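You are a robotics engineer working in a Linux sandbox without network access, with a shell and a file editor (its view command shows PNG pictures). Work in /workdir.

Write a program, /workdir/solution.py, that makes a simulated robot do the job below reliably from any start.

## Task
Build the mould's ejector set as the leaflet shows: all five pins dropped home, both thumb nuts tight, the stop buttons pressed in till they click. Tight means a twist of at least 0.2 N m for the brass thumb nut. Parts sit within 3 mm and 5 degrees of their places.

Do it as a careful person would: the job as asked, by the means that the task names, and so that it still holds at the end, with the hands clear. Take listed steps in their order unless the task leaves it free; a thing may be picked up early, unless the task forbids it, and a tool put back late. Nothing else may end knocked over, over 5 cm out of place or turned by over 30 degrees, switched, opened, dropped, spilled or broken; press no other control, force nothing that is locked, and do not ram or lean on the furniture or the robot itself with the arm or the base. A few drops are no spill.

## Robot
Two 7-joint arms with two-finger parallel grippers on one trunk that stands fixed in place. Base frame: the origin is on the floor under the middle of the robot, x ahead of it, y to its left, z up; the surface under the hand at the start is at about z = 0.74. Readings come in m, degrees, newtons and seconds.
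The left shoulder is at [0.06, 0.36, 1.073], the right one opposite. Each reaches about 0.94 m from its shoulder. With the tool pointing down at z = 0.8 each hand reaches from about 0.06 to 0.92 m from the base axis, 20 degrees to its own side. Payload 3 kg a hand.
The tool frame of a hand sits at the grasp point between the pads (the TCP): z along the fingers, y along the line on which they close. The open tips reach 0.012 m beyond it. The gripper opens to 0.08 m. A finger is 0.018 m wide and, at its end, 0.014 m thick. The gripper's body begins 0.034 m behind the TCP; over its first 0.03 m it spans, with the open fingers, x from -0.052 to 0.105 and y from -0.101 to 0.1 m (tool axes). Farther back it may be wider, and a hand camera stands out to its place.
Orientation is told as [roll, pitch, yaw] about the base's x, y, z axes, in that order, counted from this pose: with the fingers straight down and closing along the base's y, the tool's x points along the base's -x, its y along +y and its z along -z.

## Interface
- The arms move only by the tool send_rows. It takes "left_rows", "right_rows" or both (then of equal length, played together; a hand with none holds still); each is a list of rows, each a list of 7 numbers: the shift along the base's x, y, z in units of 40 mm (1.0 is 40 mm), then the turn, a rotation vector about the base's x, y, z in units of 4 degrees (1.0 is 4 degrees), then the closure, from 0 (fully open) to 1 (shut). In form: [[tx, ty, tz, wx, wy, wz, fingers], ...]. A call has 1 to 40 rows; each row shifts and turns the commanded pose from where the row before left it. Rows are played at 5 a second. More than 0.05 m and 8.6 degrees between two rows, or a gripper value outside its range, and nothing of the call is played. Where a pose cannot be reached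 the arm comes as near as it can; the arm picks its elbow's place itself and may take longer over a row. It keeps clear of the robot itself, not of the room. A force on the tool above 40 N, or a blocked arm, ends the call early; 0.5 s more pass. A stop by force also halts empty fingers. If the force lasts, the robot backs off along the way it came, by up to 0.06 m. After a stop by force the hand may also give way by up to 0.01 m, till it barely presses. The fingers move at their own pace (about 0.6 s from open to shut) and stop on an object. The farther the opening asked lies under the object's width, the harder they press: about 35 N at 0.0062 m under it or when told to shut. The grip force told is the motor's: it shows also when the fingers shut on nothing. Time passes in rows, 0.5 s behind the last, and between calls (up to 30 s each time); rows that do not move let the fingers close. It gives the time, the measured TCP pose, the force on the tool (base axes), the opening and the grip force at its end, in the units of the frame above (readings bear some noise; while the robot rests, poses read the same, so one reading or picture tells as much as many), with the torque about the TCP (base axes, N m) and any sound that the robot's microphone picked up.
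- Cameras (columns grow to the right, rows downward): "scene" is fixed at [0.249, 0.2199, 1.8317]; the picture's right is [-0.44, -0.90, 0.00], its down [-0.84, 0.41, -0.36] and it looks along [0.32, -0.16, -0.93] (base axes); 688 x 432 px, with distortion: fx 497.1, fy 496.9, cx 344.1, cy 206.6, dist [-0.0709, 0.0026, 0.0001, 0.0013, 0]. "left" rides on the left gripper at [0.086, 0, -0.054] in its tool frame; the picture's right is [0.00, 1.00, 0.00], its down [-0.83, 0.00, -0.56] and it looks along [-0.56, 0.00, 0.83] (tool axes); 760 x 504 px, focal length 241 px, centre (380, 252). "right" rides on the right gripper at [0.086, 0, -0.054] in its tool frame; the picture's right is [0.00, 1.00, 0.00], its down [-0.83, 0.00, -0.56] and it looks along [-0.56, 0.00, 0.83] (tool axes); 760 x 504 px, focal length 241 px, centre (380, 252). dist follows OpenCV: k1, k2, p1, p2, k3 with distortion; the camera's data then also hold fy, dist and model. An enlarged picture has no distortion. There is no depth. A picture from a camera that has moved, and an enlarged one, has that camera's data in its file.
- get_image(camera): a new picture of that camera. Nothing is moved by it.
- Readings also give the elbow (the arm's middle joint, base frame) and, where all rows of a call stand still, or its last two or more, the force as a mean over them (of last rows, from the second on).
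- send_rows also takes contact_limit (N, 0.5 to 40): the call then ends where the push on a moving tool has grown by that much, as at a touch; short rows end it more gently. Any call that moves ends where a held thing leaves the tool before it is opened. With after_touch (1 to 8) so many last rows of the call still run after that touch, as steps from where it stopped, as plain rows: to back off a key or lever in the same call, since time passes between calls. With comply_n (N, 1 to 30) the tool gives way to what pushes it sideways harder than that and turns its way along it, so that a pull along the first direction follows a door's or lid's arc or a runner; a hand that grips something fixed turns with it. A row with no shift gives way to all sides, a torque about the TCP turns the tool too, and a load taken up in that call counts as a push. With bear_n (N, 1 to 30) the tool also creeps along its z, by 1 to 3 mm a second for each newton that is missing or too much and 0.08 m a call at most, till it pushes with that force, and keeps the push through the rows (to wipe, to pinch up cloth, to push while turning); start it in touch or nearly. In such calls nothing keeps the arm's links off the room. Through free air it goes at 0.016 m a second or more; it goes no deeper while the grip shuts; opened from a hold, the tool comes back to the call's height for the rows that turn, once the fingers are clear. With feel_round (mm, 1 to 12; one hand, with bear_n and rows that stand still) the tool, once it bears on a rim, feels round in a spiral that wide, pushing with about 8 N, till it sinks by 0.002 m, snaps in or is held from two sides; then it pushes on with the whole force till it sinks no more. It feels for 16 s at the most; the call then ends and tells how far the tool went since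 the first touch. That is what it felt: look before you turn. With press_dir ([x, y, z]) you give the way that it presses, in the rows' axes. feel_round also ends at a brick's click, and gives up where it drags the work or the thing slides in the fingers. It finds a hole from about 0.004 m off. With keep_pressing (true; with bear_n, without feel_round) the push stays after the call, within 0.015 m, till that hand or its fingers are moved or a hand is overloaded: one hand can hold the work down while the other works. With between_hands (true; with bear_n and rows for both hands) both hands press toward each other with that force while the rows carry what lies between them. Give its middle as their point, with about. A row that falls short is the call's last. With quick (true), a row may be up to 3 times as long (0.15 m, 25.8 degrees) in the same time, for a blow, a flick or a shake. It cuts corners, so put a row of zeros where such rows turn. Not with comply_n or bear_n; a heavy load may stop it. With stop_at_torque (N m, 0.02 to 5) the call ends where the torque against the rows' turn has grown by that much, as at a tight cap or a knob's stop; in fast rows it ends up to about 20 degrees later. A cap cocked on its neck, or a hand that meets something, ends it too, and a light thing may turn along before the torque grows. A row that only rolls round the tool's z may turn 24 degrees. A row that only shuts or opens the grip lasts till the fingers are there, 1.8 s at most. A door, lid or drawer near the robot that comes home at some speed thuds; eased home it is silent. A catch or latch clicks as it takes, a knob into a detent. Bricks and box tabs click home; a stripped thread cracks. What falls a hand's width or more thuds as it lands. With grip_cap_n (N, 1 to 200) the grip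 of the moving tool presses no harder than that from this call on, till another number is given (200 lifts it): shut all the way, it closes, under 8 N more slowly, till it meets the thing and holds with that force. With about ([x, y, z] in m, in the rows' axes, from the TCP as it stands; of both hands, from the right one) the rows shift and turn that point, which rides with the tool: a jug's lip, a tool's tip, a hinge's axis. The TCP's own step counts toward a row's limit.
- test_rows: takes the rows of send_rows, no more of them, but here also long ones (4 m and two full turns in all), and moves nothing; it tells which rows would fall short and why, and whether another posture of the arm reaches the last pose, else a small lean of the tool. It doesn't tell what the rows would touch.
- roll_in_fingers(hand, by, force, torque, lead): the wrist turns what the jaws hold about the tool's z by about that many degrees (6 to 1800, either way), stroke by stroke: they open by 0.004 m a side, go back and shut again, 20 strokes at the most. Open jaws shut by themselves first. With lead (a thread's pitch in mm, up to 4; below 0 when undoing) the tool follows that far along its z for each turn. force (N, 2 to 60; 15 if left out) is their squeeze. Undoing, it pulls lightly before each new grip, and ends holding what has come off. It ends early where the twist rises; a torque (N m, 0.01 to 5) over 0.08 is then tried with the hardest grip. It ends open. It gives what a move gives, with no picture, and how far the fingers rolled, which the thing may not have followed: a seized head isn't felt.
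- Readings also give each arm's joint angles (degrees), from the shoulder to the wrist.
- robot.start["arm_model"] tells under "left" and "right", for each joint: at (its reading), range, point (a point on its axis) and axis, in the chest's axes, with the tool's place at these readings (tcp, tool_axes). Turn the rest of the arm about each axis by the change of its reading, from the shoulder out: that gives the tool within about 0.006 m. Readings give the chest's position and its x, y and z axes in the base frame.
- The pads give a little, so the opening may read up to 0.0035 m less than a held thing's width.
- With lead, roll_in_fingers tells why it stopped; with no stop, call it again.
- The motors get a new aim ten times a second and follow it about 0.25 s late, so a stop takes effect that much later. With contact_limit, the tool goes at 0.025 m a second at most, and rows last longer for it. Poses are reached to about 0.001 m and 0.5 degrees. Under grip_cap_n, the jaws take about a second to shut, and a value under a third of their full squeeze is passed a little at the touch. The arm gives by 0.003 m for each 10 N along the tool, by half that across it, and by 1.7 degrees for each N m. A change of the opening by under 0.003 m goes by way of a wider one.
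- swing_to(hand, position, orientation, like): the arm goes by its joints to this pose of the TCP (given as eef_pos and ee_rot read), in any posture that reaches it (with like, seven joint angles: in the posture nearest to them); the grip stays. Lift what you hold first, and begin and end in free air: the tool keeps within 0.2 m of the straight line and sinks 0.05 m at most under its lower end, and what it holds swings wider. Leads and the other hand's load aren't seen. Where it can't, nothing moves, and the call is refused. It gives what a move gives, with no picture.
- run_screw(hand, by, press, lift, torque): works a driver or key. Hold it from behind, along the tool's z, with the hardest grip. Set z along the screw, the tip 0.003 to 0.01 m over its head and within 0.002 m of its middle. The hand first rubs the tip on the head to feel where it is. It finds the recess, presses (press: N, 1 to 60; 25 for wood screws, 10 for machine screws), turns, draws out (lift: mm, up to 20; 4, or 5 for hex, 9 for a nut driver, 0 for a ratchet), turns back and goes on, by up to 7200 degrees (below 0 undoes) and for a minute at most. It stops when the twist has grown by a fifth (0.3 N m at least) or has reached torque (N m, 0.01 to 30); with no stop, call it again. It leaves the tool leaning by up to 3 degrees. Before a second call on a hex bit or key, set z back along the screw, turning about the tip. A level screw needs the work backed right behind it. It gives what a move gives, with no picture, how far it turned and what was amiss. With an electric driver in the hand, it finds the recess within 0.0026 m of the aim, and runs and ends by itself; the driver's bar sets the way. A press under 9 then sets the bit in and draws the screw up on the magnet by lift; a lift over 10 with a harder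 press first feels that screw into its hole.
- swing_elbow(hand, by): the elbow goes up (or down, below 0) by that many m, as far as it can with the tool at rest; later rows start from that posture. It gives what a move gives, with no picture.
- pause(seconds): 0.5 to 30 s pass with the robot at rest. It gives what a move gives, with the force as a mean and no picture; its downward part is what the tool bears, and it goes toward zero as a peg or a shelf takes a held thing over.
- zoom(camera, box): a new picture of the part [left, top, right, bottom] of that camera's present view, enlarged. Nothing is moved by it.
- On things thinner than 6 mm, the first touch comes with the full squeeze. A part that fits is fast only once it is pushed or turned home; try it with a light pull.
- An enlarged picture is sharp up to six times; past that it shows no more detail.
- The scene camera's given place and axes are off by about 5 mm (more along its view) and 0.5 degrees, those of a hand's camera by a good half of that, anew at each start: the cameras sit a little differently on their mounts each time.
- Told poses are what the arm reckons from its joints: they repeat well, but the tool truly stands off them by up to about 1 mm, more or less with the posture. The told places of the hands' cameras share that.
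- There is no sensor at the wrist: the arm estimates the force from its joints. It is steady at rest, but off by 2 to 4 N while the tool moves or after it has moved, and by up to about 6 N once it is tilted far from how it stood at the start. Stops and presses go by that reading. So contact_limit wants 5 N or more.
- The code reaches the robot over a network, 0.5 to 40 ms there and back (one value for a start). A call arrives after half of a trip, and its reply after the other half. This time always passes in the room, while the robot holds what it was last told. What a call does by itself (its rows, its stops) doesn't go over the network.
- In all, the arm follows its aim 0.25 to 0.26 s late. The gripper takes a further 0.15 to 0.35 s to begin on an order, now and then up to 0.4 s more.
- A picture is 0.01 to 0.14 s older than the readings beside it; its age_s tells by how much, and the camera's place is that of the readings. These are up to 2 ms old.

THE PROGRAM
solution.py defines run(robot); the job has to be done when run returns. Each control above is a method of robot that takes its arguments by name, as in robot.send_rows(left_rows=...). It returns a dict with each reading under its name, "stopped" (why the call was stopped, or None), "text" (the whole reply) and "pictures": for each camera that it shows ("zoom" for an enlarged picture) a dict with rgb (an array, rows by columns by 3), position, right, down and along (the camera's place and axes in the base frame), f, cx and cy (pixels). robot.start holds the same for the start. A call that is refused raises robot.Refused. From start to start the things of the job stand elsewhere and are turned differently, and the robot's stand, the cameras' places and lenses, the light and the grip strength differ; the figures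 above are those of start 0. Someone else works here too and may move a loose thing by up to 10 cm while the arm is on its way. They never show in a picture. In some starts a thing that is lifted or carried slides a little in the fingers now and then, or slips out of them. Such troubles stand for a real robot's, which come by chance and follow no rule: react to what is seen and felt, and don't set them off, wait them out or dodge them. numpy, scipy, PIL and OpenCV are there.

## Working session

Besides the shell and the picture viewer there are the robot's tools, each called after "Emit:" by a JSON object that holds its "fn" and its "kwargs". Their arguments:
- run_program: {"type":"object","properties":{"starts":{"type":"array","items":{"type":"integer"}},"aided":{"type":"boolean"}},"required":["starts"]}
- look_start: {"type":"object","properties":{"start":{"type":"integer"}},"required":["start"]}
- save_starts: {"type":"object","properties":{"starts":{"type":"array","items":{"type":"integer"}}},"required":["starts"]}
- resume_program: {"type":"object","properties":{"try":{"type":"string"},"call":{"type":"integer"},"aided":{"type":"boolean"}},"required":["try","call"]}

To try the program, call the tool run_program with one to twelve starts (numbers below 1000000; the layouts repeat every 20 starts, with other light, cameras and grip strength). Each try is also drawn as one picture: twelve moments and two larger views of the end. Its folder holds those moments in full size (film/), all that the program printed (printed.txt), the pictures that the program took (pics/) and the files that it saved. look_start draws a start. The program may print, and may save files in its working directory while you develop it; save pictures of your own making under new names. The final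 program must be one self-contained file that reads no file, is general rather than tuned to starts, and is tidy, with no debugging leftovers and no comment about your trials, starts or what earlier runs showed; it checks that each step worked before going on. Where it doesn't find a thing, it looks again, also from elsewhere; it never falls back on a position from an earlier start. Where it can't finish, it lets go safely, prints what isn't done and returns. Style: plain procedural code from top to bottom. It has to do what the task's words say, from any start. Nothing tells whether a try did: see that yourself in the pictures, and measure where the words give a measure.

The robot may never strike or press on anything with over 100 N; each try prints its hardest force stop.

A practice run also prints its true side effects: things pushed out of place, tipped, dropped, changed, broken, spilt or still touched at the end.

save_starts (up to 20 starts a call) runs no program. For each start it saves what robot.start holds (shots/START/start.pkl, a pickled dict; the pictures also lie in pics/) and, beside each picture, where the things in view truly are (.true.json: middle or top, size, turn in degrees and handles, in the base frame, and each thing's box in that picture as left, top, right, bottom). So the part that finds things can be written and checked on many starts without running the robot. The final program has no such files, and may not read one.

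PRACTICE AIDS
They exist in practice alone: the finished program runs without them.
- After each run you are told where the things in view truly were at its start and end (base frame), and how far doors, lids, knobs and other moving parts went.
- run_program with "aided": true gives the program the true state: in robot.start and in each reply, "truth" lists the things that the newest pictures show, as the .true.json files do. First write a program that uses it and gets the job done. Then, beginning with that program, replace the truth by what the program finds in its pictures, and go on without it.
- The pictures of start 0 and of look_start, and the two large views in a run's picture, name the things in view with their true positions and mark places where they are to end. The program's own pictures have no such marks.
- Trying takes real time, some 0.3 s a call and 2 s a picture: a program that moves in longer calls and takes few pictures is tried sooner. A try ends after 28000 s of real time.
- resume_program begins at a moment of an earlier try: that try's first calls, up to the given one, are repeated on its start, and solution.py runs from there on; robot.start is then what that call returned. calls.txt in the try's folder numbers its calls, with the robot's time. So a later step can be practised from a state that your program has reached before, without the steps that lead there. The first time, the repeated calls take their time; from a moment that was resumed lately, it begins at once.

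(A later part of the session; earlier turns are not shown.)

```bash
cd /workdir; head -12 runs/003_start0/printed.txt; ls runs/003_start0; cat > dev/mont.py <<'EOF'
import sys,pickle,cv2,numpy as np
def mont(ims,cols,out,scale=1.0,labels=None):
    ims=[cv2.resize(i,None,fx=scale,fy=scale,interpolation=cv2.INTER_AREA) for i in ims]
    h=max(i.shape[0] for i in ims); w=max(i.shape[1] for i in ims)
    rows=(len(ims)+cols-1)//cols
    W=np.zeros((rows*h,cols*w,3),np.uint8)
    for k,i in enumerate(ims):
        i=i.copy()
        if i.ndim==2: i=np.dstack([i]*3)
        if labels: cv2.putText(i,str(labels[k]),(4,14),0,0.5,(255,255,0),1,cv2.LINE_AA)
        W[k//cols*h:k//cols*h+i.shape[0],k%cols*w:k%cols*w+i.shape[1]]=i
    cv2.imwrite(out,W[...,::-1])
if __name__=='__main__':
    P=pickle.load(open(sys.argv[1],'rb'))
    keys=[k for k in P if any(k.startswith(a) for a in sys.argv[4:])]
    mont([P[k]['rgb'] for k in keys],int(sys.argv[2]),'pics/m.png',float(sys.argv[3]),keys)
EOF
python3 dev/mont.py runs/003_start0/pics.pkl 3 0.7 corez nut spring core1 core3
```

```text
c0 5.4 [0.4453, 0.0816, 0.9789] [0.0, -0.1, 0.0] F [0.0, 0.1, -0.1] T [-0.14, -0.18, -0.16] w 0.0799 0.2 None []
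c1 6.9 [0.5389, 0.0826, 0.9894] [0.1, 30.1, 0.1] F [1.7, 0.0, -0.9] T [-0.09, -0.04, -0.06] w 0.0799 0.1 None []
c2 9.1 [0.4876, 0.0543, 0.988] [0.0, 9.9, 49.9] F [0.3, 0.6, -0.4] T [-0.12, -0.12, -0.09] w 0.0799 0.0 None []
c3 11.2 [0.5172, 0.0469, 0.9878] [0.2, 10.2, 100.2] F [0.8, -0.3, 0.0] T [-0.04, 0.03, -0.08] w 0.0799 0.0 None []
c4 13.1 [0.514, 0.079, 0.9917] [-0.2, 19.8, 139.9] F [0.3, 0.4, -0.5] T [-0.02, -0.07, -0.27] w 0.0799 0.1 None []
c5 16.1 [0.4509, -0.0222, 0.946] [-0.2, -20.0, 60.1] F [-0.2, -0.2, 1.3] T [-0.15, 0.02, -0.23] w 0.0799 0.0 None []
c6 19.4 [0.4834, 0.1053, 0.9873] [0.0, 10.0, -40.2] F [0.9, -0.8, 0.1] T [-0.17, -0.19, -0.28] w 0.0799 0.1 None []
rest 22.7 [0.4884, 0.0686, 0.9225] [0.3, 0.2, 30.2] F [0.6, 0.6, 0.7] T [-0.15, -0.01, -0.09] w 0.0799 0.0 None []
rest 23.4 [0.4884, 0.0686, 0.9225] [0.3, 0.2, 30.2] F [0.6, 0.6, 0.8] T [-0.12, -0.02, -0.11] w 0.0799 0.0 None []
rest 24.1 [0.4884, 0.0686, 0.9225] [0.3, 0.2, 30.2] F [0.6, 0.6, 0.6] T [-0.1, -0.03, -0.13] w 0.0799 0.1 None []
[0.0002, 0, 0] 25.1 [0.4885, 0.0686, 0.9225] [0.3, 0.2, 30.2] F [0.3, 0.6, 0.6] T [-0.14, -0.04, -0.12] w 0.0799 0.0 None []
[0.0002, 0, 0] 26.0 [0.4884, 0.0686, 0.9225] [0.3, 0.2, 30.2] F [0.6, 0.4, 0.8] T [-0.13, -0.03, -0.13] w 0.0799 0.0 None []
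calls.txt
film
film.png
pics
pics.pkl
printed.txt
solution.py
```

View /workdir/pics/m.png

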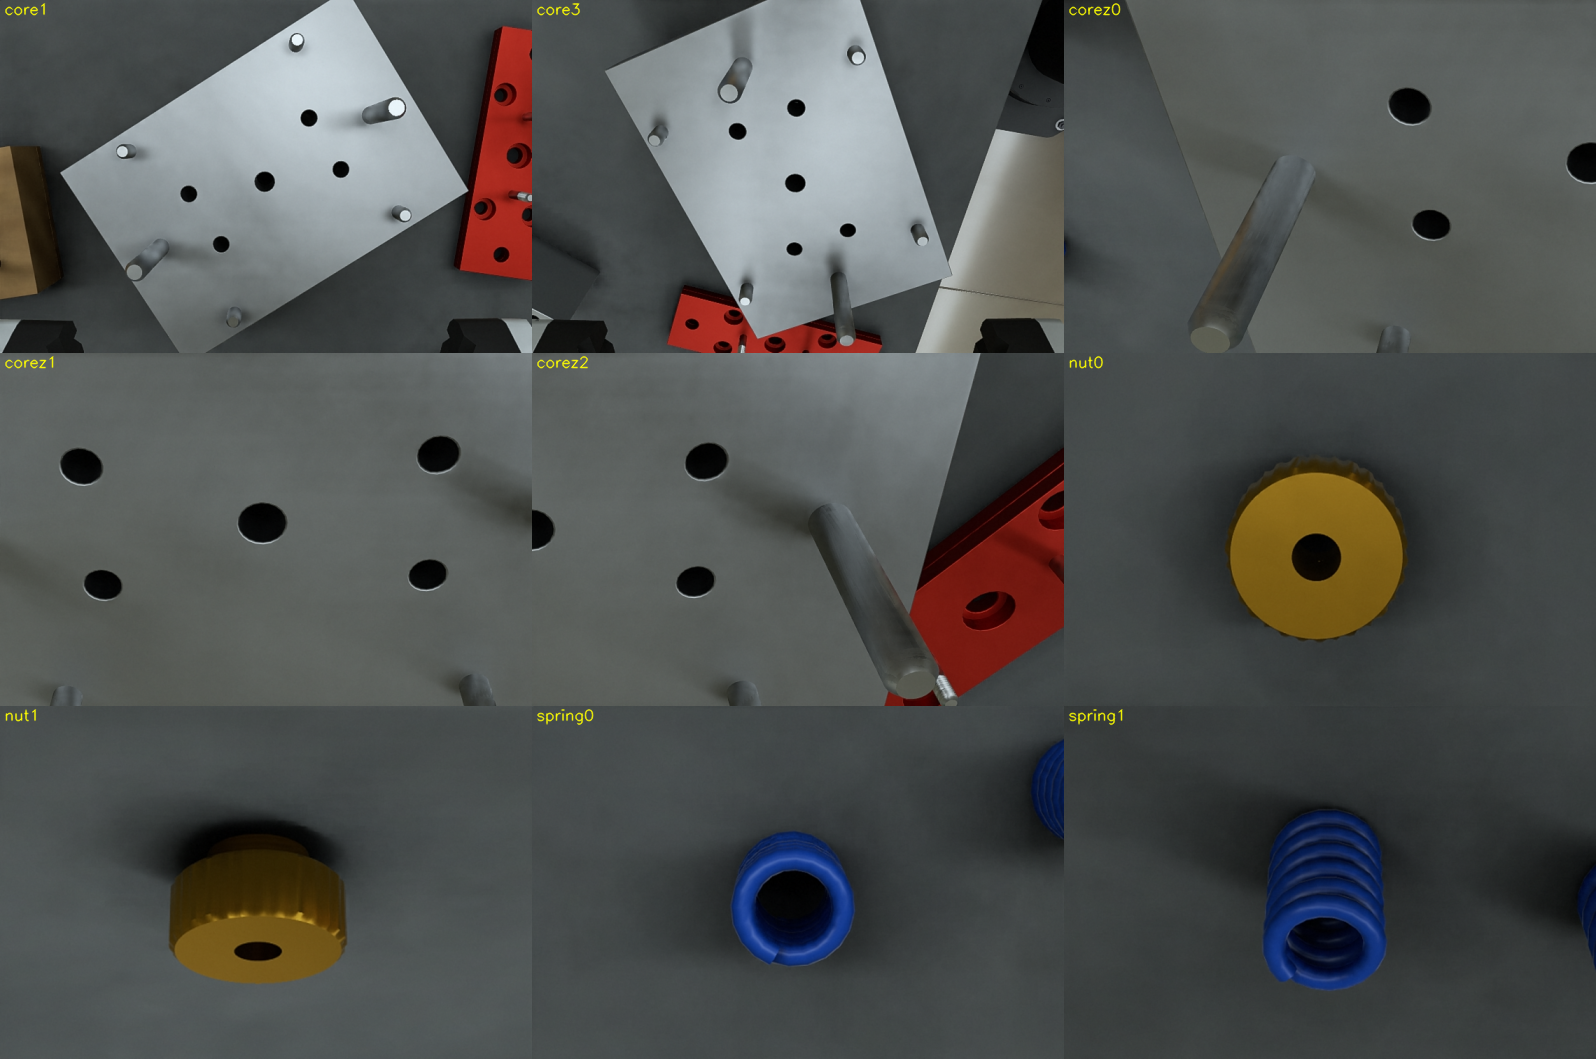

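```bash
cd /workdir; cat > dev/ba.py <<'EOF'
import pickle,cv2,numpy as np,sys
sys.path.insert(0,'dev')
from mont import mont
from scipy.spatial.transform import Rotation as Rot
from scipy.optimize import least_squares
np.set_printoptions(precision=2,suppress=True,linewidth=150)
P=pickle.load(open('runs/003_start0/pics.pkl','rb'))
def axes(p):
    A=np.array([p['right'],p['down'],p['along']]); u,s,v=np.linalg.svd(A); return u@v
def corr(p,c):
    A=axes(p); q=dict(p)
    q['position']=p['position']+A.T@c[:3]/1000
    A=Rot.from_rotvec(c[3:6],degrees=True).as_matrix().T@A
    q['right'],q['down'],q['along']=A
    if len(c)>6:
        q['f']=p['f']*(1+c[6]/100)
    return q
def proj(pic,X):
    d=np.asarray(X)-pic['position']; z=d@pic['along']
    return np.stack([pic['cx']+pic['f']*(d@pic['right'])/z, pic['cy']+pic['f']*(d@pic['down'])/z],-1)
def back(pic,uv,z):
    uv=np.asarray(uv,float)
    d=pic['along']+((uv[...,:1]-pic['cx'])*pic['right']+(uv[...,1:]-pic['cy'])*pic['down'])/pic['f']
    return pic['position']+d*((z-pic['position'][2])/d[...,2:])
def samp(img,uv):
    return cv2.remap(img.astype(np.float32),(uv[...,0]-.5).astype(np.float32),(uv[...,1]-.5).astype(np.float32),cv2.INTER_LINEAR)
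def rect(pic,c,yaw,hx,hy,res):
    ex=np.array([np.cos(yaw),np.sin(yaw),0]); ey=np.array([-np.sin(yaw),np.cos(yaw),0])
    xs=np.arange(-hx,hx+1e-9,res); ys=np.arange(hy,-hy-1e-9,-res)
    X=np.array(c)+xs[None,:,None]*ex+ys[:,None,None]*ey
    return samp(pic['rgb'],proj(pic,X))
def circ(pic,c,r,sign=1,ch=None,w=0.0015):
    img=pic['rgb'].astype(np.float32); img=img.mean(2) if ch is None else img[...,ch]
    a=np.linspace(0,2*np.pi,48,endpoint=False); e=np.c_[np.cos(a),np.sin(a),0*a]
    c=np.array(c,float)
    for it in range(3):
        rs=r+np.linspace(-w,w,61)
        pr=samp(img,proj(pic,c+e[:,None]*rs[None,:,None]))
        g=sign*np.gradient(cv2.GaussianBlur(pr,(0,0),2,sigmaY=0.01),axis=1)
        k=g.argmax(1); pts=c+e*rs[k][:,None]
        s=least_squares(lambda q:(np.hypot(*(pts[:,:2]-q[:2]).T)-q[2])*1000,[c[0],c[1],r],loss='cauchy',f_scale=0.1)
        c[:2]=s.x[:2]; r=s.x[2]
    return c,r,np.median(abs(s.fun))
def blobs(pic,c,z,rad=0.06,thr=30):
    im=rect(pic,[c[0],c[1],z],0,rad,rad,0.00025).max(2)
    n,l,st,ce=cv2.connectedComponentsWithStats((im<thr).astype(np.uint8))
    return [np.array([c[0]-rad+ce[i,0]*0.00025,c[1]+rad-ce[i,1]*0.00025,z]) for i in range(1,n) if 300<st[i,4]<2500 and st[i,4]>0.65*st[i,2]*st[i,3]]
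if __name__=='__main__':
    yaw=np.radians(122); C=np.array([0.511,0.082,0.805]); Rz=Rot.from_euler('z',yaw).as_matrix()
    obs=[]
    for k in P:
        if not k.startswith('core'): continue
        for b in blobs(P[k],C,C[2]):
            c,r,e=circ(P[k],b,0.0045)
            l=Rz.T@(c-C)*1000
            idx=0 if abs(l[0])<15 else 1+(l[0]>0)*2+(l[1]>0)
            if e<0.08: obs.append((k,idx,proj(P[k],c),r))
    print(len(obs))
    def res(x):
        return np.concatenate([(proj(corr(P[k],x[:7]),x[7+3*i:10+3*i]/1000)-uv)/P[k]['f']*250 for k,i,uv,r in obs])
    x0=np.r_[np.zeros(7),np.concatenate([C*1000+Rz@[a,b,0] for a,b in ((0,0),(-35,-15),(-35,15),(35,-15),(35,15))])]
    s=least_squares(res,x0); print('cal',s.x[:7],'rms mm',np.sqrt((s.fun**2).mean()))
    H=s.x[7:].reshape(5,3); print(H); print((H-H[0])@Rz)
    rr=s.fun.reshape(-1,2)
    for k in P:
        m=[j for j,o in enumerate(obs) if o[0]==k]
        if m: print(k,rr[m].mean(0),rr[m].std(0),[round(circ(corr(P[k],s.x[:7]),H[obs[j][1]]/1000,0.0045)[1]*2000,2) for j in m],[obs[j][1] for j in m])
    pickle.dump((s.x[:7],H),open('dev/calR.pkl','wb'))
EOF
python3 dev/ba.py
```

```text
43
cal [ 0.61 -0.09  0.22  0.23  0.14 -0.05 -0.79] rms mm 0.1471654077743763
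[[511.49  82.63 813.2 ]
 [547.38  57.93 813.22]
 [518.56  39.65 813.29]
 [504.36 125.75 813.01]
 [475.52 107.39 813.09]]
[[  0.     0.     0.  ]
 [-39.96 -17.35   0.02]
 [-40.2   16.78   0.09]
 [ 40.35 -16.8   -0.19]
 [ 40.06  17.39  -0.12]]
core0 [-0.23 -0.2 ] [0.02 0.06] [np.float64(9.27), np.float64(9.25), np.float64(11.24), np.float64(9.2), np.float64(9.2)] [np.int64(3), np.int64(4), 0, np.int64(1), np.int64(2)]
core1 [ 0.36 -0.01] [0.04 0.02] [np.float64(9.54), np.float64(9.57), np.float64(11.54), np.float64(9.46), np.float64(9.51)] [np.int64(3), np.int64(4), 0, np.int64(1), np.int64(2)]
core2 [0.04 0.1 ] [0.02 0.02] [np.float64(9.39), np.float64(9.44), np.float64(11.4), np.float64(9.33), np.float64(9.4)] [np.int64(3), np.int64(4), 0, np.int64(1), np.int64(2)]
core3 [-0.09  0.1 ] [0.03 0.03] [np.float64(9.44), np.float64(9.45), np.float64(11.5), np.float64(9.48), np.float64(9.53)] [np.int64(3), np.int64(4), 0, np.int64(1), np.int64(2)]
core4 [ 0.2  -0.05] [0.01 0.02] [np.float64(9.47), np.float64(9.47), np.float64(11.53), np.float64(9.55), np.float64(9.56)] [np.int64(3), np.int64(4), 0, np.int64(1), np.int64(2)]
core5 [-0.25  0.06] [0.03 0.06] [np.float64(9.14), np.float64(9.12), np.float64(9.11), np.float64(9.19)] [np.int64(3), np.int64(4), np.int64(1), np.int64(2)]
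core6 [-0.07  0.01] [0.05 0.02] [np.float64(9.4), np.float64(9.51), np.float64(11.38), np.float64(9.26), np.float64(9.27)] [np.int64(3), np.int64(4), 0, np.int64(1), np.int64(2)]
corez0 [-0.02  0.04] [0.01 0.  ] [np.float64(9.23), np.float64(9.29)] [np.int64(1), np.int64(2)]
corez1 [ 0.02 -0.03] [0.02 0.04] [np.float64(9.32), np.float64(9.33), np.float64(11.29), np.float64(9.27), np.float64(9.31)] [np.int64(3), np.int64(4), 0, np.int64(1), np.int64(2)]
corez2 [-0.06  0.06] [0. 0.] [np.float64(9.31), np.float64(9.36)] [np.int64(3), np.int64(4)]
```

```bash
cd /workdir; cat > dev/ba2.py <<'EOF'
import sys; sys.path.insert(0,'dev')
from ba import *
yaw=np.radians(122); C=np.array([0.511,0.082,0.812]); Rz=Rot.from_euler('z',yaw).as_matrix()
M=np.array([(0,0,0),(-40,-17,0),(-40,17,0),(40,-17,0),(40,17,0)])/1000
obs=[]
for k in P:
    if not k.startswith('core'): continue
    for b in blobs(P[k],C,C[2]):
        c,r,e=circ(P[k],b,0.0045)
        l=Rz.T@(c-C)*1000
        idx=0 if abs(l[0])<15 else 1+(l[0]>0)*2+(l[1]>0)
        if e<0.08: obs.append((k,idx,proj(P[k],c),r))
def W(x,m): return x[7:10]/1000+Rot.from_euler('z',x[10],degrees=True).apply(m)
for wf in (100,0):
    def res(x):
        return np.r_[np.concatenate([(proj(corr(P[k],x[:7]),W(x,M[i]))-uv)/P[k]['f']*250 for k,i,uv,r in obs]),x[6]*wf]
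    s=least_squares(res,np.r_[np.zeros(7),C*1000,122]); print(s.x,np.sqrt((s.fun**2).mean()))
    if wf: x=s.x
# per-view PnP with f free: shape residual only
for df in (-1.5,-1,-0.5,0,0.5,1):
    tot=[]
    for k in P:
        o=[o for o in obs if o[0]==k]
        if len(o)<5: continue
        r=least_squares(lambda q:np.concatenate([(proj(corr(P[k],np.r_[q,x[3:6],df]),W(x,M[i]))-uv) for _,i,uv,_ in o]),np.zeros(3)); tot+=list(r.fun)
    print(df,np.sqrt(np.mean(np.square(tot))))
ims=[]
for z,keys in ((0,('core1','core3','core4')),(0.054,('core1','core3','core0'))):
  for k in keys:
    im=rect(corr(P[k],x[:6]),x[7:10]/1000+[0,0,z],np.radians(x[10]),0.1,0.07,0.0003).astype(np.uint8)
    for a in range(-100,101,10):
        for b in range(-70,71,10):
            cv2.circle(im,(int(round((a+100)/0.3)),int(round((70-b)/0.3))),0,(255,0,0),1)
    ims.append(im)
mont(ims,3,'pics/m.png')
# triangulate post/dowel tops
for name,m,r in (('post',(0.07,0,0.054),0.0035),('post',(-0.07,0,0.054),0.0035),('dow',(0.055,0.055,0.014),0.0027),('dow',(-0.055,-0.055,0.014),0.0027),('dow',(0.055,-0.055,0.014),0.0027)):
    out=[]
    for k in ('core1','core2','core3','core4','core6','core0'):
        p=corr(P[k],x[:6]); c,rr,e=circ(p,W(x,m),r,-1,w=0.002)
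        out.append(np.r_[Rot.from_euler('z',-x[10],degrees=True).apply(c*1000-x[7:10])[:2],rr*2000,e])
    print(name,m); print(np.array(out))
EOF
python3 dev/ba2.py
```

```text
[  0.55  -0.07  -0.79   0.23   0.16   0.25  -0.   511.46  82.66 813.16 122.15] 0.14761842546802606
[  0.54  -0.04   0.39   0.24   0.16   0.24  -0.51 511.47  82.66 813.18 122.15] 0.1461414900265197
-1.5 0.11563669927195179
-1 0.1102699762924837
-0.5 0.1072717745179739
0 0.1067647365452208
0.5 0.10871035170541038
1 0.11291342472471241
post (0.07, 0, 0.054)
[[69.37  0.07  7.23  0.06]
 [69.49  0.16  7.08  0.06]
 [69.32  0.12  7.03  0.07]
 [69.79 -0.39  7.08  0.06]
 [69.91  0.2   7.07  0.  ]
 [69.95 -0.06  6.99  0.05]]
post (-0.07, 0, 0.054)
[[-70.33   0.23   7.07   0.02]
 [-70.04   0.24   6.96   0.07]
 [-70.03  -0.07   7.04   0.  ]
 [-69.67  -0.34   7.23   0.03]
 [-69.52   0.13   7.02   0.07]
 [-69.5    0.17   7.08   0.07]]
dow (0.055, 0.055, 0.014)
[[54.53 55.    5.85  0.01]
 [54.54 55.1   5.79  0.06]
 [54.34 55.02  5.68  0.06]
 [54.64 54.45  5.57  0.05]
 [55.05 54.98  5.74  0.06]
 [55.06 54.97  5.63  0.06]]
dow (-0.055, -0.055, 0.014)
[[-55.32 -54.61   5.49   0.06]
 [-55.01 -54.28   5.6    0.06]
 [-55.24 -54.62   5.59   0.06]
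 [-54.88 -55.18   5.68   0.06]
 [-54.48 -54.85   5.67   0.08]
 [-54.23 -54.52   5.81   0.13]]
dow (0.055, -0.055, 0.014)
[[ 54.41 -54.8    5.69   0.06]
 [ 54.51 -54.35   5.68   0.06]
 [ 54.15 -54.42   5.66   0.06]
 [ 54.59 -55.09   5.84   0.03]
 [ 55.13 -54.83   5.62   0.06]
 [ 55.19 -54.84   5.79   0.07]]
```

View /workdir/pics/m.png

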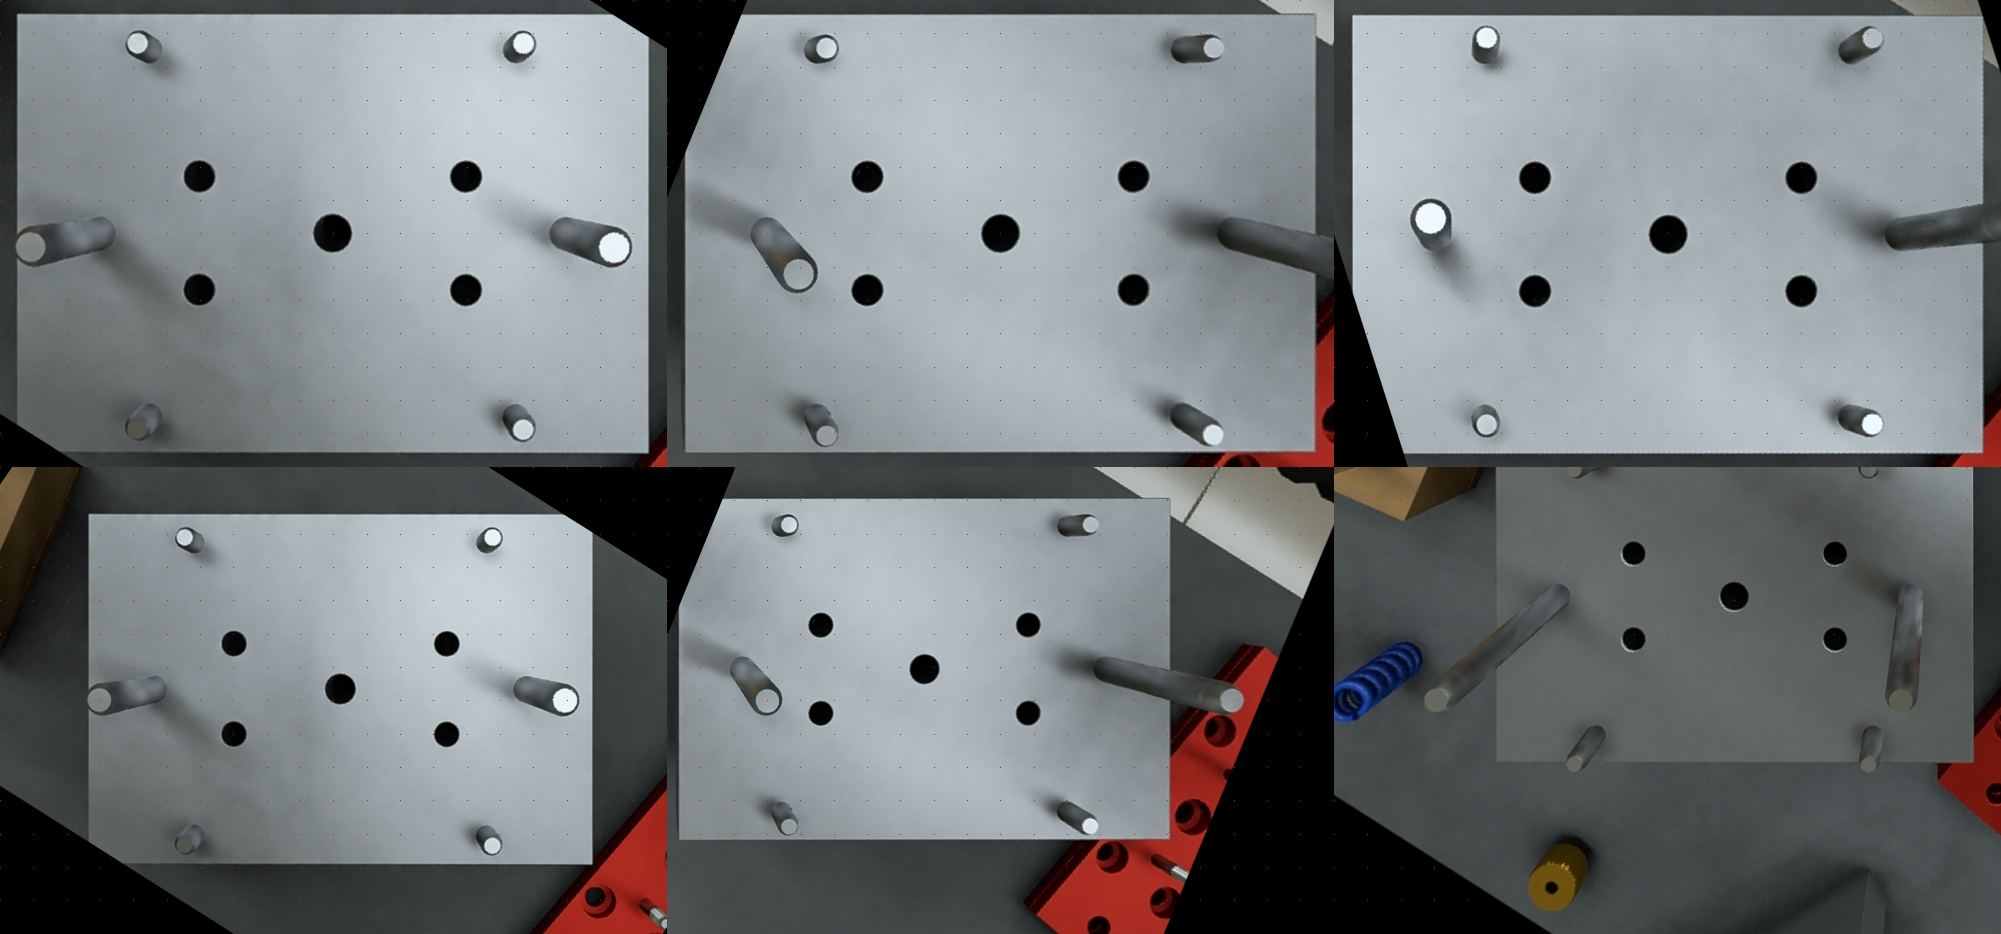

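```bash
cd /workdir; cat > dev/ba3.py <<'EOF'
import sys; sys.path.insert(0,'dev')
from ba import *
parts={'red':([0.498,0.258,0.752],-8,[(70,0,6),(-70,0,6),(40,17,7.5),(40,-17,7.5),(-40,17,7.5),(-40,-17,7.5)]),
'green':([0.682,0.388,0.752],94,[(70,0,6),(-70,0,6),(27,0,4),(-27,0,4),(74,-17,3.5),(-74,17,3.5)]),
'rail':([0.503,0.483,0.802],-62,[(55,0,4.5),(-55,0,4.5)])}
obs=[]
for n,(C,yaw,H) in parts.items():
    Rz=Rot.from_euler('z',yaw,degrees=True)
    for i in range(4):
        k=f'{n}{i}'
        for j,h in enumerate(H):
            if h[2]==7.5: continue
            c,r,e=circ(P[k],C+Rz.apply([h[0],h[1],0])/1000,h[2]/1000,w=0.003)
            c,r,e=circ(P[k],c,r)
            if e<0.1: obs.append((k,(n,j),proj(P[k],c),r))
            else: print('bad',k,j,e)
ids=sorted({o[1] for o in obs})
def res(x):
    return np.concatenate([(proj(corr(P[k],x[:6]),x[6+3*ids.index(i):9+3*ids.index(i)]/1000)-uv)/P[k]['f']*250 for k,i,uv,r in obs])
x0=np.r_[np.zeros(6),np.concatenate([np.array(parts[n][0])*1000+Rot.from_euler('z',parts[n][1],degrees=True).apply([*parts[n][2][j][:2],0]) for n,j in ids])]
s=least_squares(res,x0); x=s.x; print(x[:6],np.sqrt((s.fun**2).mean()))
X=dict(zip(ids,x[6:].reshape(-1,3)))
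ims=[]
for n in parts:
    c=(X[n,0]+X[n,1])/2; d=X[n,0]-X[n,1]; yaw=np.arctan2(d[1],d[0])
    print(n,c,np.degrees(yaw))
    for i in ids:
        if i[0]==n: print(i,Rot.from_euler('z',-yaw).apply(X[i]-c),np.array([circ(corr(P[f'{n}{k}'],x[:6]),X[i]/1000,np.median([o[3] for o in obs if o[1]==i]))[1]*2000 for k in range(4)]))
    if n=='red':
        for m,r,sg in (((40,17,0),7.5,1),((0,0,0),8.5,1),((40,17,-5),4.7,1),((0,0,-5),5.7,1),((27,0,23),2,-1),((-27,0,23),2,-1)):
            print(m)
            for k in range(4):
                cc,rr,e=circ(corr(P[f'red{k}'],x[:6]),(c+Rot.from_euler('z',yaw).apply(m))/1000,r/1000,sg,w=0.002)
                print('   ',np.r_[Rot.from_euler('z',-yaw).apply(cc*1000-c)[:2],rr*2000,e])
    for k in ((0,2) if n!='red' else (0,1,2,3)):
        im=rect(corr(P[f'{n}{k}'],x[:6]),c/1000,yaw,0.09,0.03,0.0002).astype(np.uint8)
        for a in range(-90,91,10):
            for b in range(-30,31,10):
                cv2.circle(im,(int(round((a+90)/0.2)),int(round((30-b)/0.2))),1,(255,255,0),1)
        ims.append(im)
mont(ims,2,'pics/m.png')
EOF
python3 dev/ba3.py
```

```text
bad red1 1 0.667943409669186
bad red2 1 0.675176031807331
bad red3 0 0.6039026936027888
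bad green0 1 0.5865969401483182
bad green0 5 0.4336989975864611
bad green1 1 0.6248772891753913
bad green1 4 0.7495704737334142
bad green1 5 0.5535882683377082
bad green2 0 0.26227740699106455
bad green2 4 0.11020056785719731
bad green3 4 0.5243518876317673
bad green3 5 0.40202086162773043
bad rail3 0 0.5409860580382124
[ -2.37   0.31 -39.65   0.01  -0.21   0.08] 0.11045887572434579
red [497.43 256.9  750.6 ] -8.424401052438157
('red', 0) [79.28  0.    0.74] [12.35 12.33 12.49 12.41]
('red', 1) [-79.28   0.    -0.74] [12.66 12.6  12.61 12.6 ]
(40, 17, 0)
    [40.19 16.65 17.02  0.88]
    [40.06 15.6  16.53  1.32]
    [41.05 18.03 16.48  0.86]
    [39.64 16.56 17.26  0.66]
(0, 0, 0)
    [ 0.18  0.15 20.    0.01]
    [ 0.26 -0.66 19.79  0.07]
    [ 0.34 -0.46 20.1   0.06]
    [ 0.2   0.16 19.23  0.21]
(40, 17, -5)
    [39.94 17.79 10.71  1.33]
    [42.71 16.29  8.48  0.7 ]
    [40.18 16.99  5.19  0.52]
    [40.32 14.28  8.12  0.48]
(0, 0, -5)
    [-0.08  0.11 12.96  0.06]
    [-0.16  0.57 12.83  0.12]
    [ 0.22 -0.37 12.98  0.  ]
    [-0.18 -1.02 12.88  0.06]
(27, 0, 23)
    [27.26 -0.5   4.21  0.33]
    [28.58  1.77  4.41  0.18]
    [27.18 -0.49  0.9   0.07]
    [28.15 -1.47  3.67  0.65]
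(-27, 0, 23)
    [-24.43  -0.6    5.13   0.49]
    [-27.45  -0.3    1.82   0.26]
    [-30.51  -0.9    4.96   0.01]
    [-27.58   0.24   4.36   0.7 ]
green [682.27 386.35 751.68] 93.53409553368485
('green', 0) [79.25  0.   -0.37] [12.   12.12 12.03 11.94]
('green', 1) [-79.25  -0.     0.37] [11.98 11.87 11.98 12.1 ]
('green', 2) [30.53  0.   -0.17] [7.96 8.   7.96 7.93]
('green', 3) [-30.65  -0.02  -0.09] [7.97 7.89 7.98 8.03]
('green', 4) [ 2958.27 -2312.34 -9785.79] [8.3  2.79 2.79 7.26]
('green', 5) [-3077.57   385.1  -7990.54] [12.87  3.64  7.73  2.8 ]
rail [502.77 482.12 803.36] -61.79296838897077
('rail', 0) [62.18  0.   -0.01] [10.42 10.27 10.47 10.44]
('rail', 1) [-62.18   0.     0.01] [10.49 10.57 10.53 10.37]
```

View /workdir/pics/m.png

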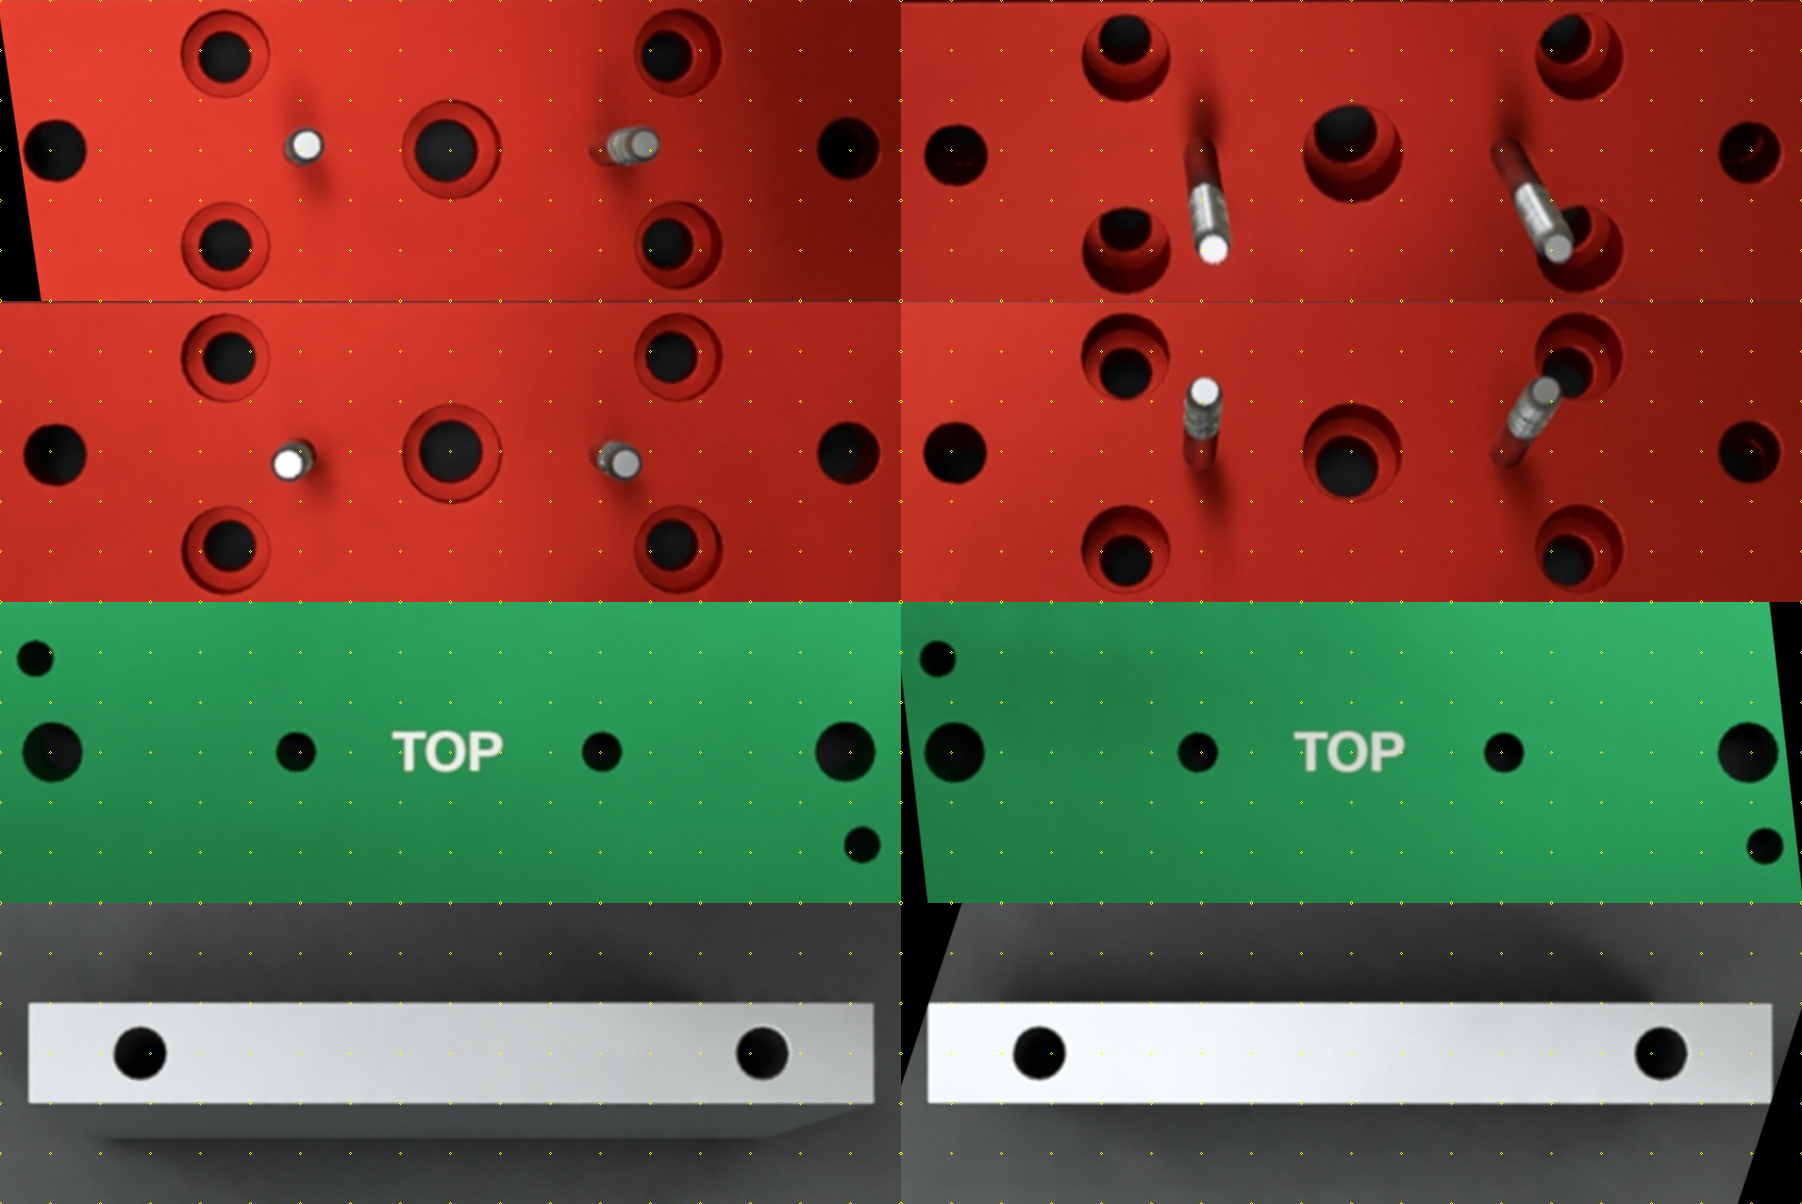

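```bash
cd /workdir; cat > dev/lay.py <<'EOF'
import json,pickle,numpy as np,cv2,sys
sys.path.insert(0,'dev')
from mont import mont
def things(s):
    th={}
    for c in ['scene','left','right']:
        for t in json.load(open(f'shots/{s}/pics/000_{c}.true.json'))['things']:
            th[(t['name'],tuple(t['centre']))]=t
    return list(th.values())
def box(c,yaw,x0,x1,y0,y1):
    a=np.radians(yaw); R=np.array([[np.cos(a),-np.sin(a)],[np.sin(a),np.cos(a)]])
    return np.array([[x0,y0],[x1,y0],[x1,y1],[x0,y1]])@R.T+np.array(c[:2])
def gap(A,B):
    best=-9
    for Q in (A,B):
        for i in range(2):
            e=Q[i+1]-Q[i]; n=np.array([-e[1],e[0]])/np.hypot(*e)
            a=A@n;b=B@n; best=max(best,a.min()-b.max(),b.min()-a.max())
    return best
if __name__=='__main__':
  ims=[]
  for s in range(20):
    T=things(s); im=np.full((330,600,3),255,np.uint8)
    px=lambda Q:np.int32(np.c_[(0.6-Q[:,1])*500,(0.9-Q[:,0])*500])
    for t in T:
        t['poly']=box(t['centre'],t['yaw'],-t['size'][0]/2,t['size'][0]/2,-t['size'][1]/2,t['size'][1]/2)
        col={'red':(255,0,0),'gre':(0,160,0),'die':(0,0,255),'bra':(200,150,0)}.get(t['name'][:3],(90,90,90))
        cv2.fillPoly(im,[px(t['poly'])],col)
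    out=[]
    for t in T:
        if t['name'][:3] in('red','gre'):
            best={}
            for off in (0,0.02,-0.02,0.04,-0.04,0.06,-0.06):
              for fl in (0,180):
                a=np.radians(t['yaw']); c=np.array(t['centre'][:2])+off*np.array([np.cos(a),np.sin(a)])
                H=[box(c,t['yaw']+fl,-0.033,0.033,-0.103,0.103),box(c,t['yaw']+fl,-0.107,0,-0.025,0.025)]
                g=min((gap(h,o['poly']),o['name'][:5]) for h in H for o in T if o['foot_top_z'][1]>0.786)
                if abs(off) not in best or g>best[abs(off)]: best[abs(off)]=g
            out.append(t['name'][:3]+' '+' '.join(f"{int(v[0]*1000)}{v[1][0]}" for k,v in best.items()))
        if t['name'][:3] in('die','bra'):
            ok=0
            for y in range(0,360,10):
                H=[box(t['centre'],y,-0.033,0.033,-0.103,0.103),box(t['centre'],y,-0.107,0,-0.025,0.025)]
                g=min(gap(h,o['poly']) for h in H for o in T if o['foot_top_z'][1]>0.786)
                ok+=g>0.005
            out.append(f"{t['name'][:3]}{ok}")
    print(s,len(T),out); ims.append(im)
  mont(ims,4,'pics/m.png',0.8,list(range(20)))
EOF
python3 dev/lay.py; grep -h -o '"name": "leaflet[^}]*' shots/*/pics/*.true.json | sort | uniq
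```

```text
0 16 ['die20', 'die36', 'red -38m -26m -13m 0m', 'gre 30s 39s 57s 58s', 'bra8', 'bra22']
1 16 ['die15', 'die7', 'red 95s 109m 95m 81m', 'gre 8s 28s 17s 20s', 'bra11', 'bra18']
2 16 ['die36', 'die36', 'red -36m -34m -24m -4m', 'gre 65m 74m 92m 74s', 'bra7', 'bra36']
3 16 ['die36', 'die5', 'red 29s 29s 29s 29s', 'gre 191s 209s 227s 244s', 'bra16', 'bra13']
4 16 ['die0', 'die1', 'red -28m -18m -9m 0m', 'gre 31m 26s 21m 20m', 'bra10', 'bra36']
5 16 ['die36', 'die21', 'red -30m -19m -8m 2m', 'gre 18s 22s 25s 23m', 'bra36', 'bra36']
6 16 ['die17', 'die3', 'red 16m 21m 25m 29m', 'gre 45s 34s 22s 10s', 'bra3', 'bra10']
7 16 ['die12', 'die30', 'red -12m -4m 3m 10m', 'gre 33m 33m 34s 33m', 'bra36', 'bra13']
8 16 ['die28', 'die18', 'red 37m 43m 52m 62m', 'gre -5s 0s 5s 11s', 'bra36', 'bra3']
9 16 ['die21', 'die8', 'red 41s 61s 63s 63s', 'gre 29s 47s 66s 84s', 'bra36', 'bra15']
10 16 ['die6', 'die14', 'red -18m 1m 21m 41m', 'gre 85s 104s 104m 90m', 'bra36', 'bra36']
11 16 ['die21', 'die36', 'red 68s 68s 68s 75s', 'gre 40s 38s 31s 50s', 'bra20', 'bra13']
12 16 ['die36', 'die36', 'red -12s 7s 27s 32s', 'gre 48s 68s 87s 107s', 'bra36', 'bra10']
13 16 ['die3', 'die36', 'red -9m 10m 30m 50m', 'gre -33s -13s 6s 26s', 'bra14', 'bra36']
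14 16 ['die15', 'die36', 'red 12l 29l 49l 50s', 'gre 118m 136m 133s 113s', 'bra36', 'bra10']
15 16 ['die36', 'die19', 'red -17m -12m -6m -1m', 'gre 23s 38s 52s 67s', 'bra1', 'bra7']
16 16 ['die0', 'die20', 'red -27m -23m -19m -15m', 'gre 71s 67s 75s 84s', 'bra36', 'bra36']
17 16 ['die36', 'die36', 'red 28s 48s 38s 18s', 'gre 5m 6m 7m 8m', 'bra36', 'bra36']
18 16 ['die36', 'die1', 'red -8s 4s 24s 40s', 'gre 178s 194s 210s 226s', 'bra36', 'bra18']
19 16 ['die36', 'die28', 'red 57s 57s 57s 57s', 'gre -13s -12s 5s 25s', 'bra3', 'bra10']
"name": "leaflet", "centre": [0.808, 0.093, 0.873], "size": [0.42, 0.193, 0.265], "yaw": -81.0, "tilt": 0, "foot_top_z": [0.74, 1.005], "box": [158, 159, 505, 393]
"name": "leaflet", "centre": [0.808, 0.093, 0.873], "size": [0.42, 0.193, 0.265], "yaw": -81.0, "tilt": 0, "foot_top_z": [0.74, 1.005], "box": [191, -1, 411, 157]
"name": "leaflet", "centre": [0.808, 0.093, 0.873], "size": [0.42, 0.193, 0.265], "yaw": -81.0, "tilt": 0, "foot_top_z": [0.74, 1.005], "box": [455, 234, 760, 443]
```

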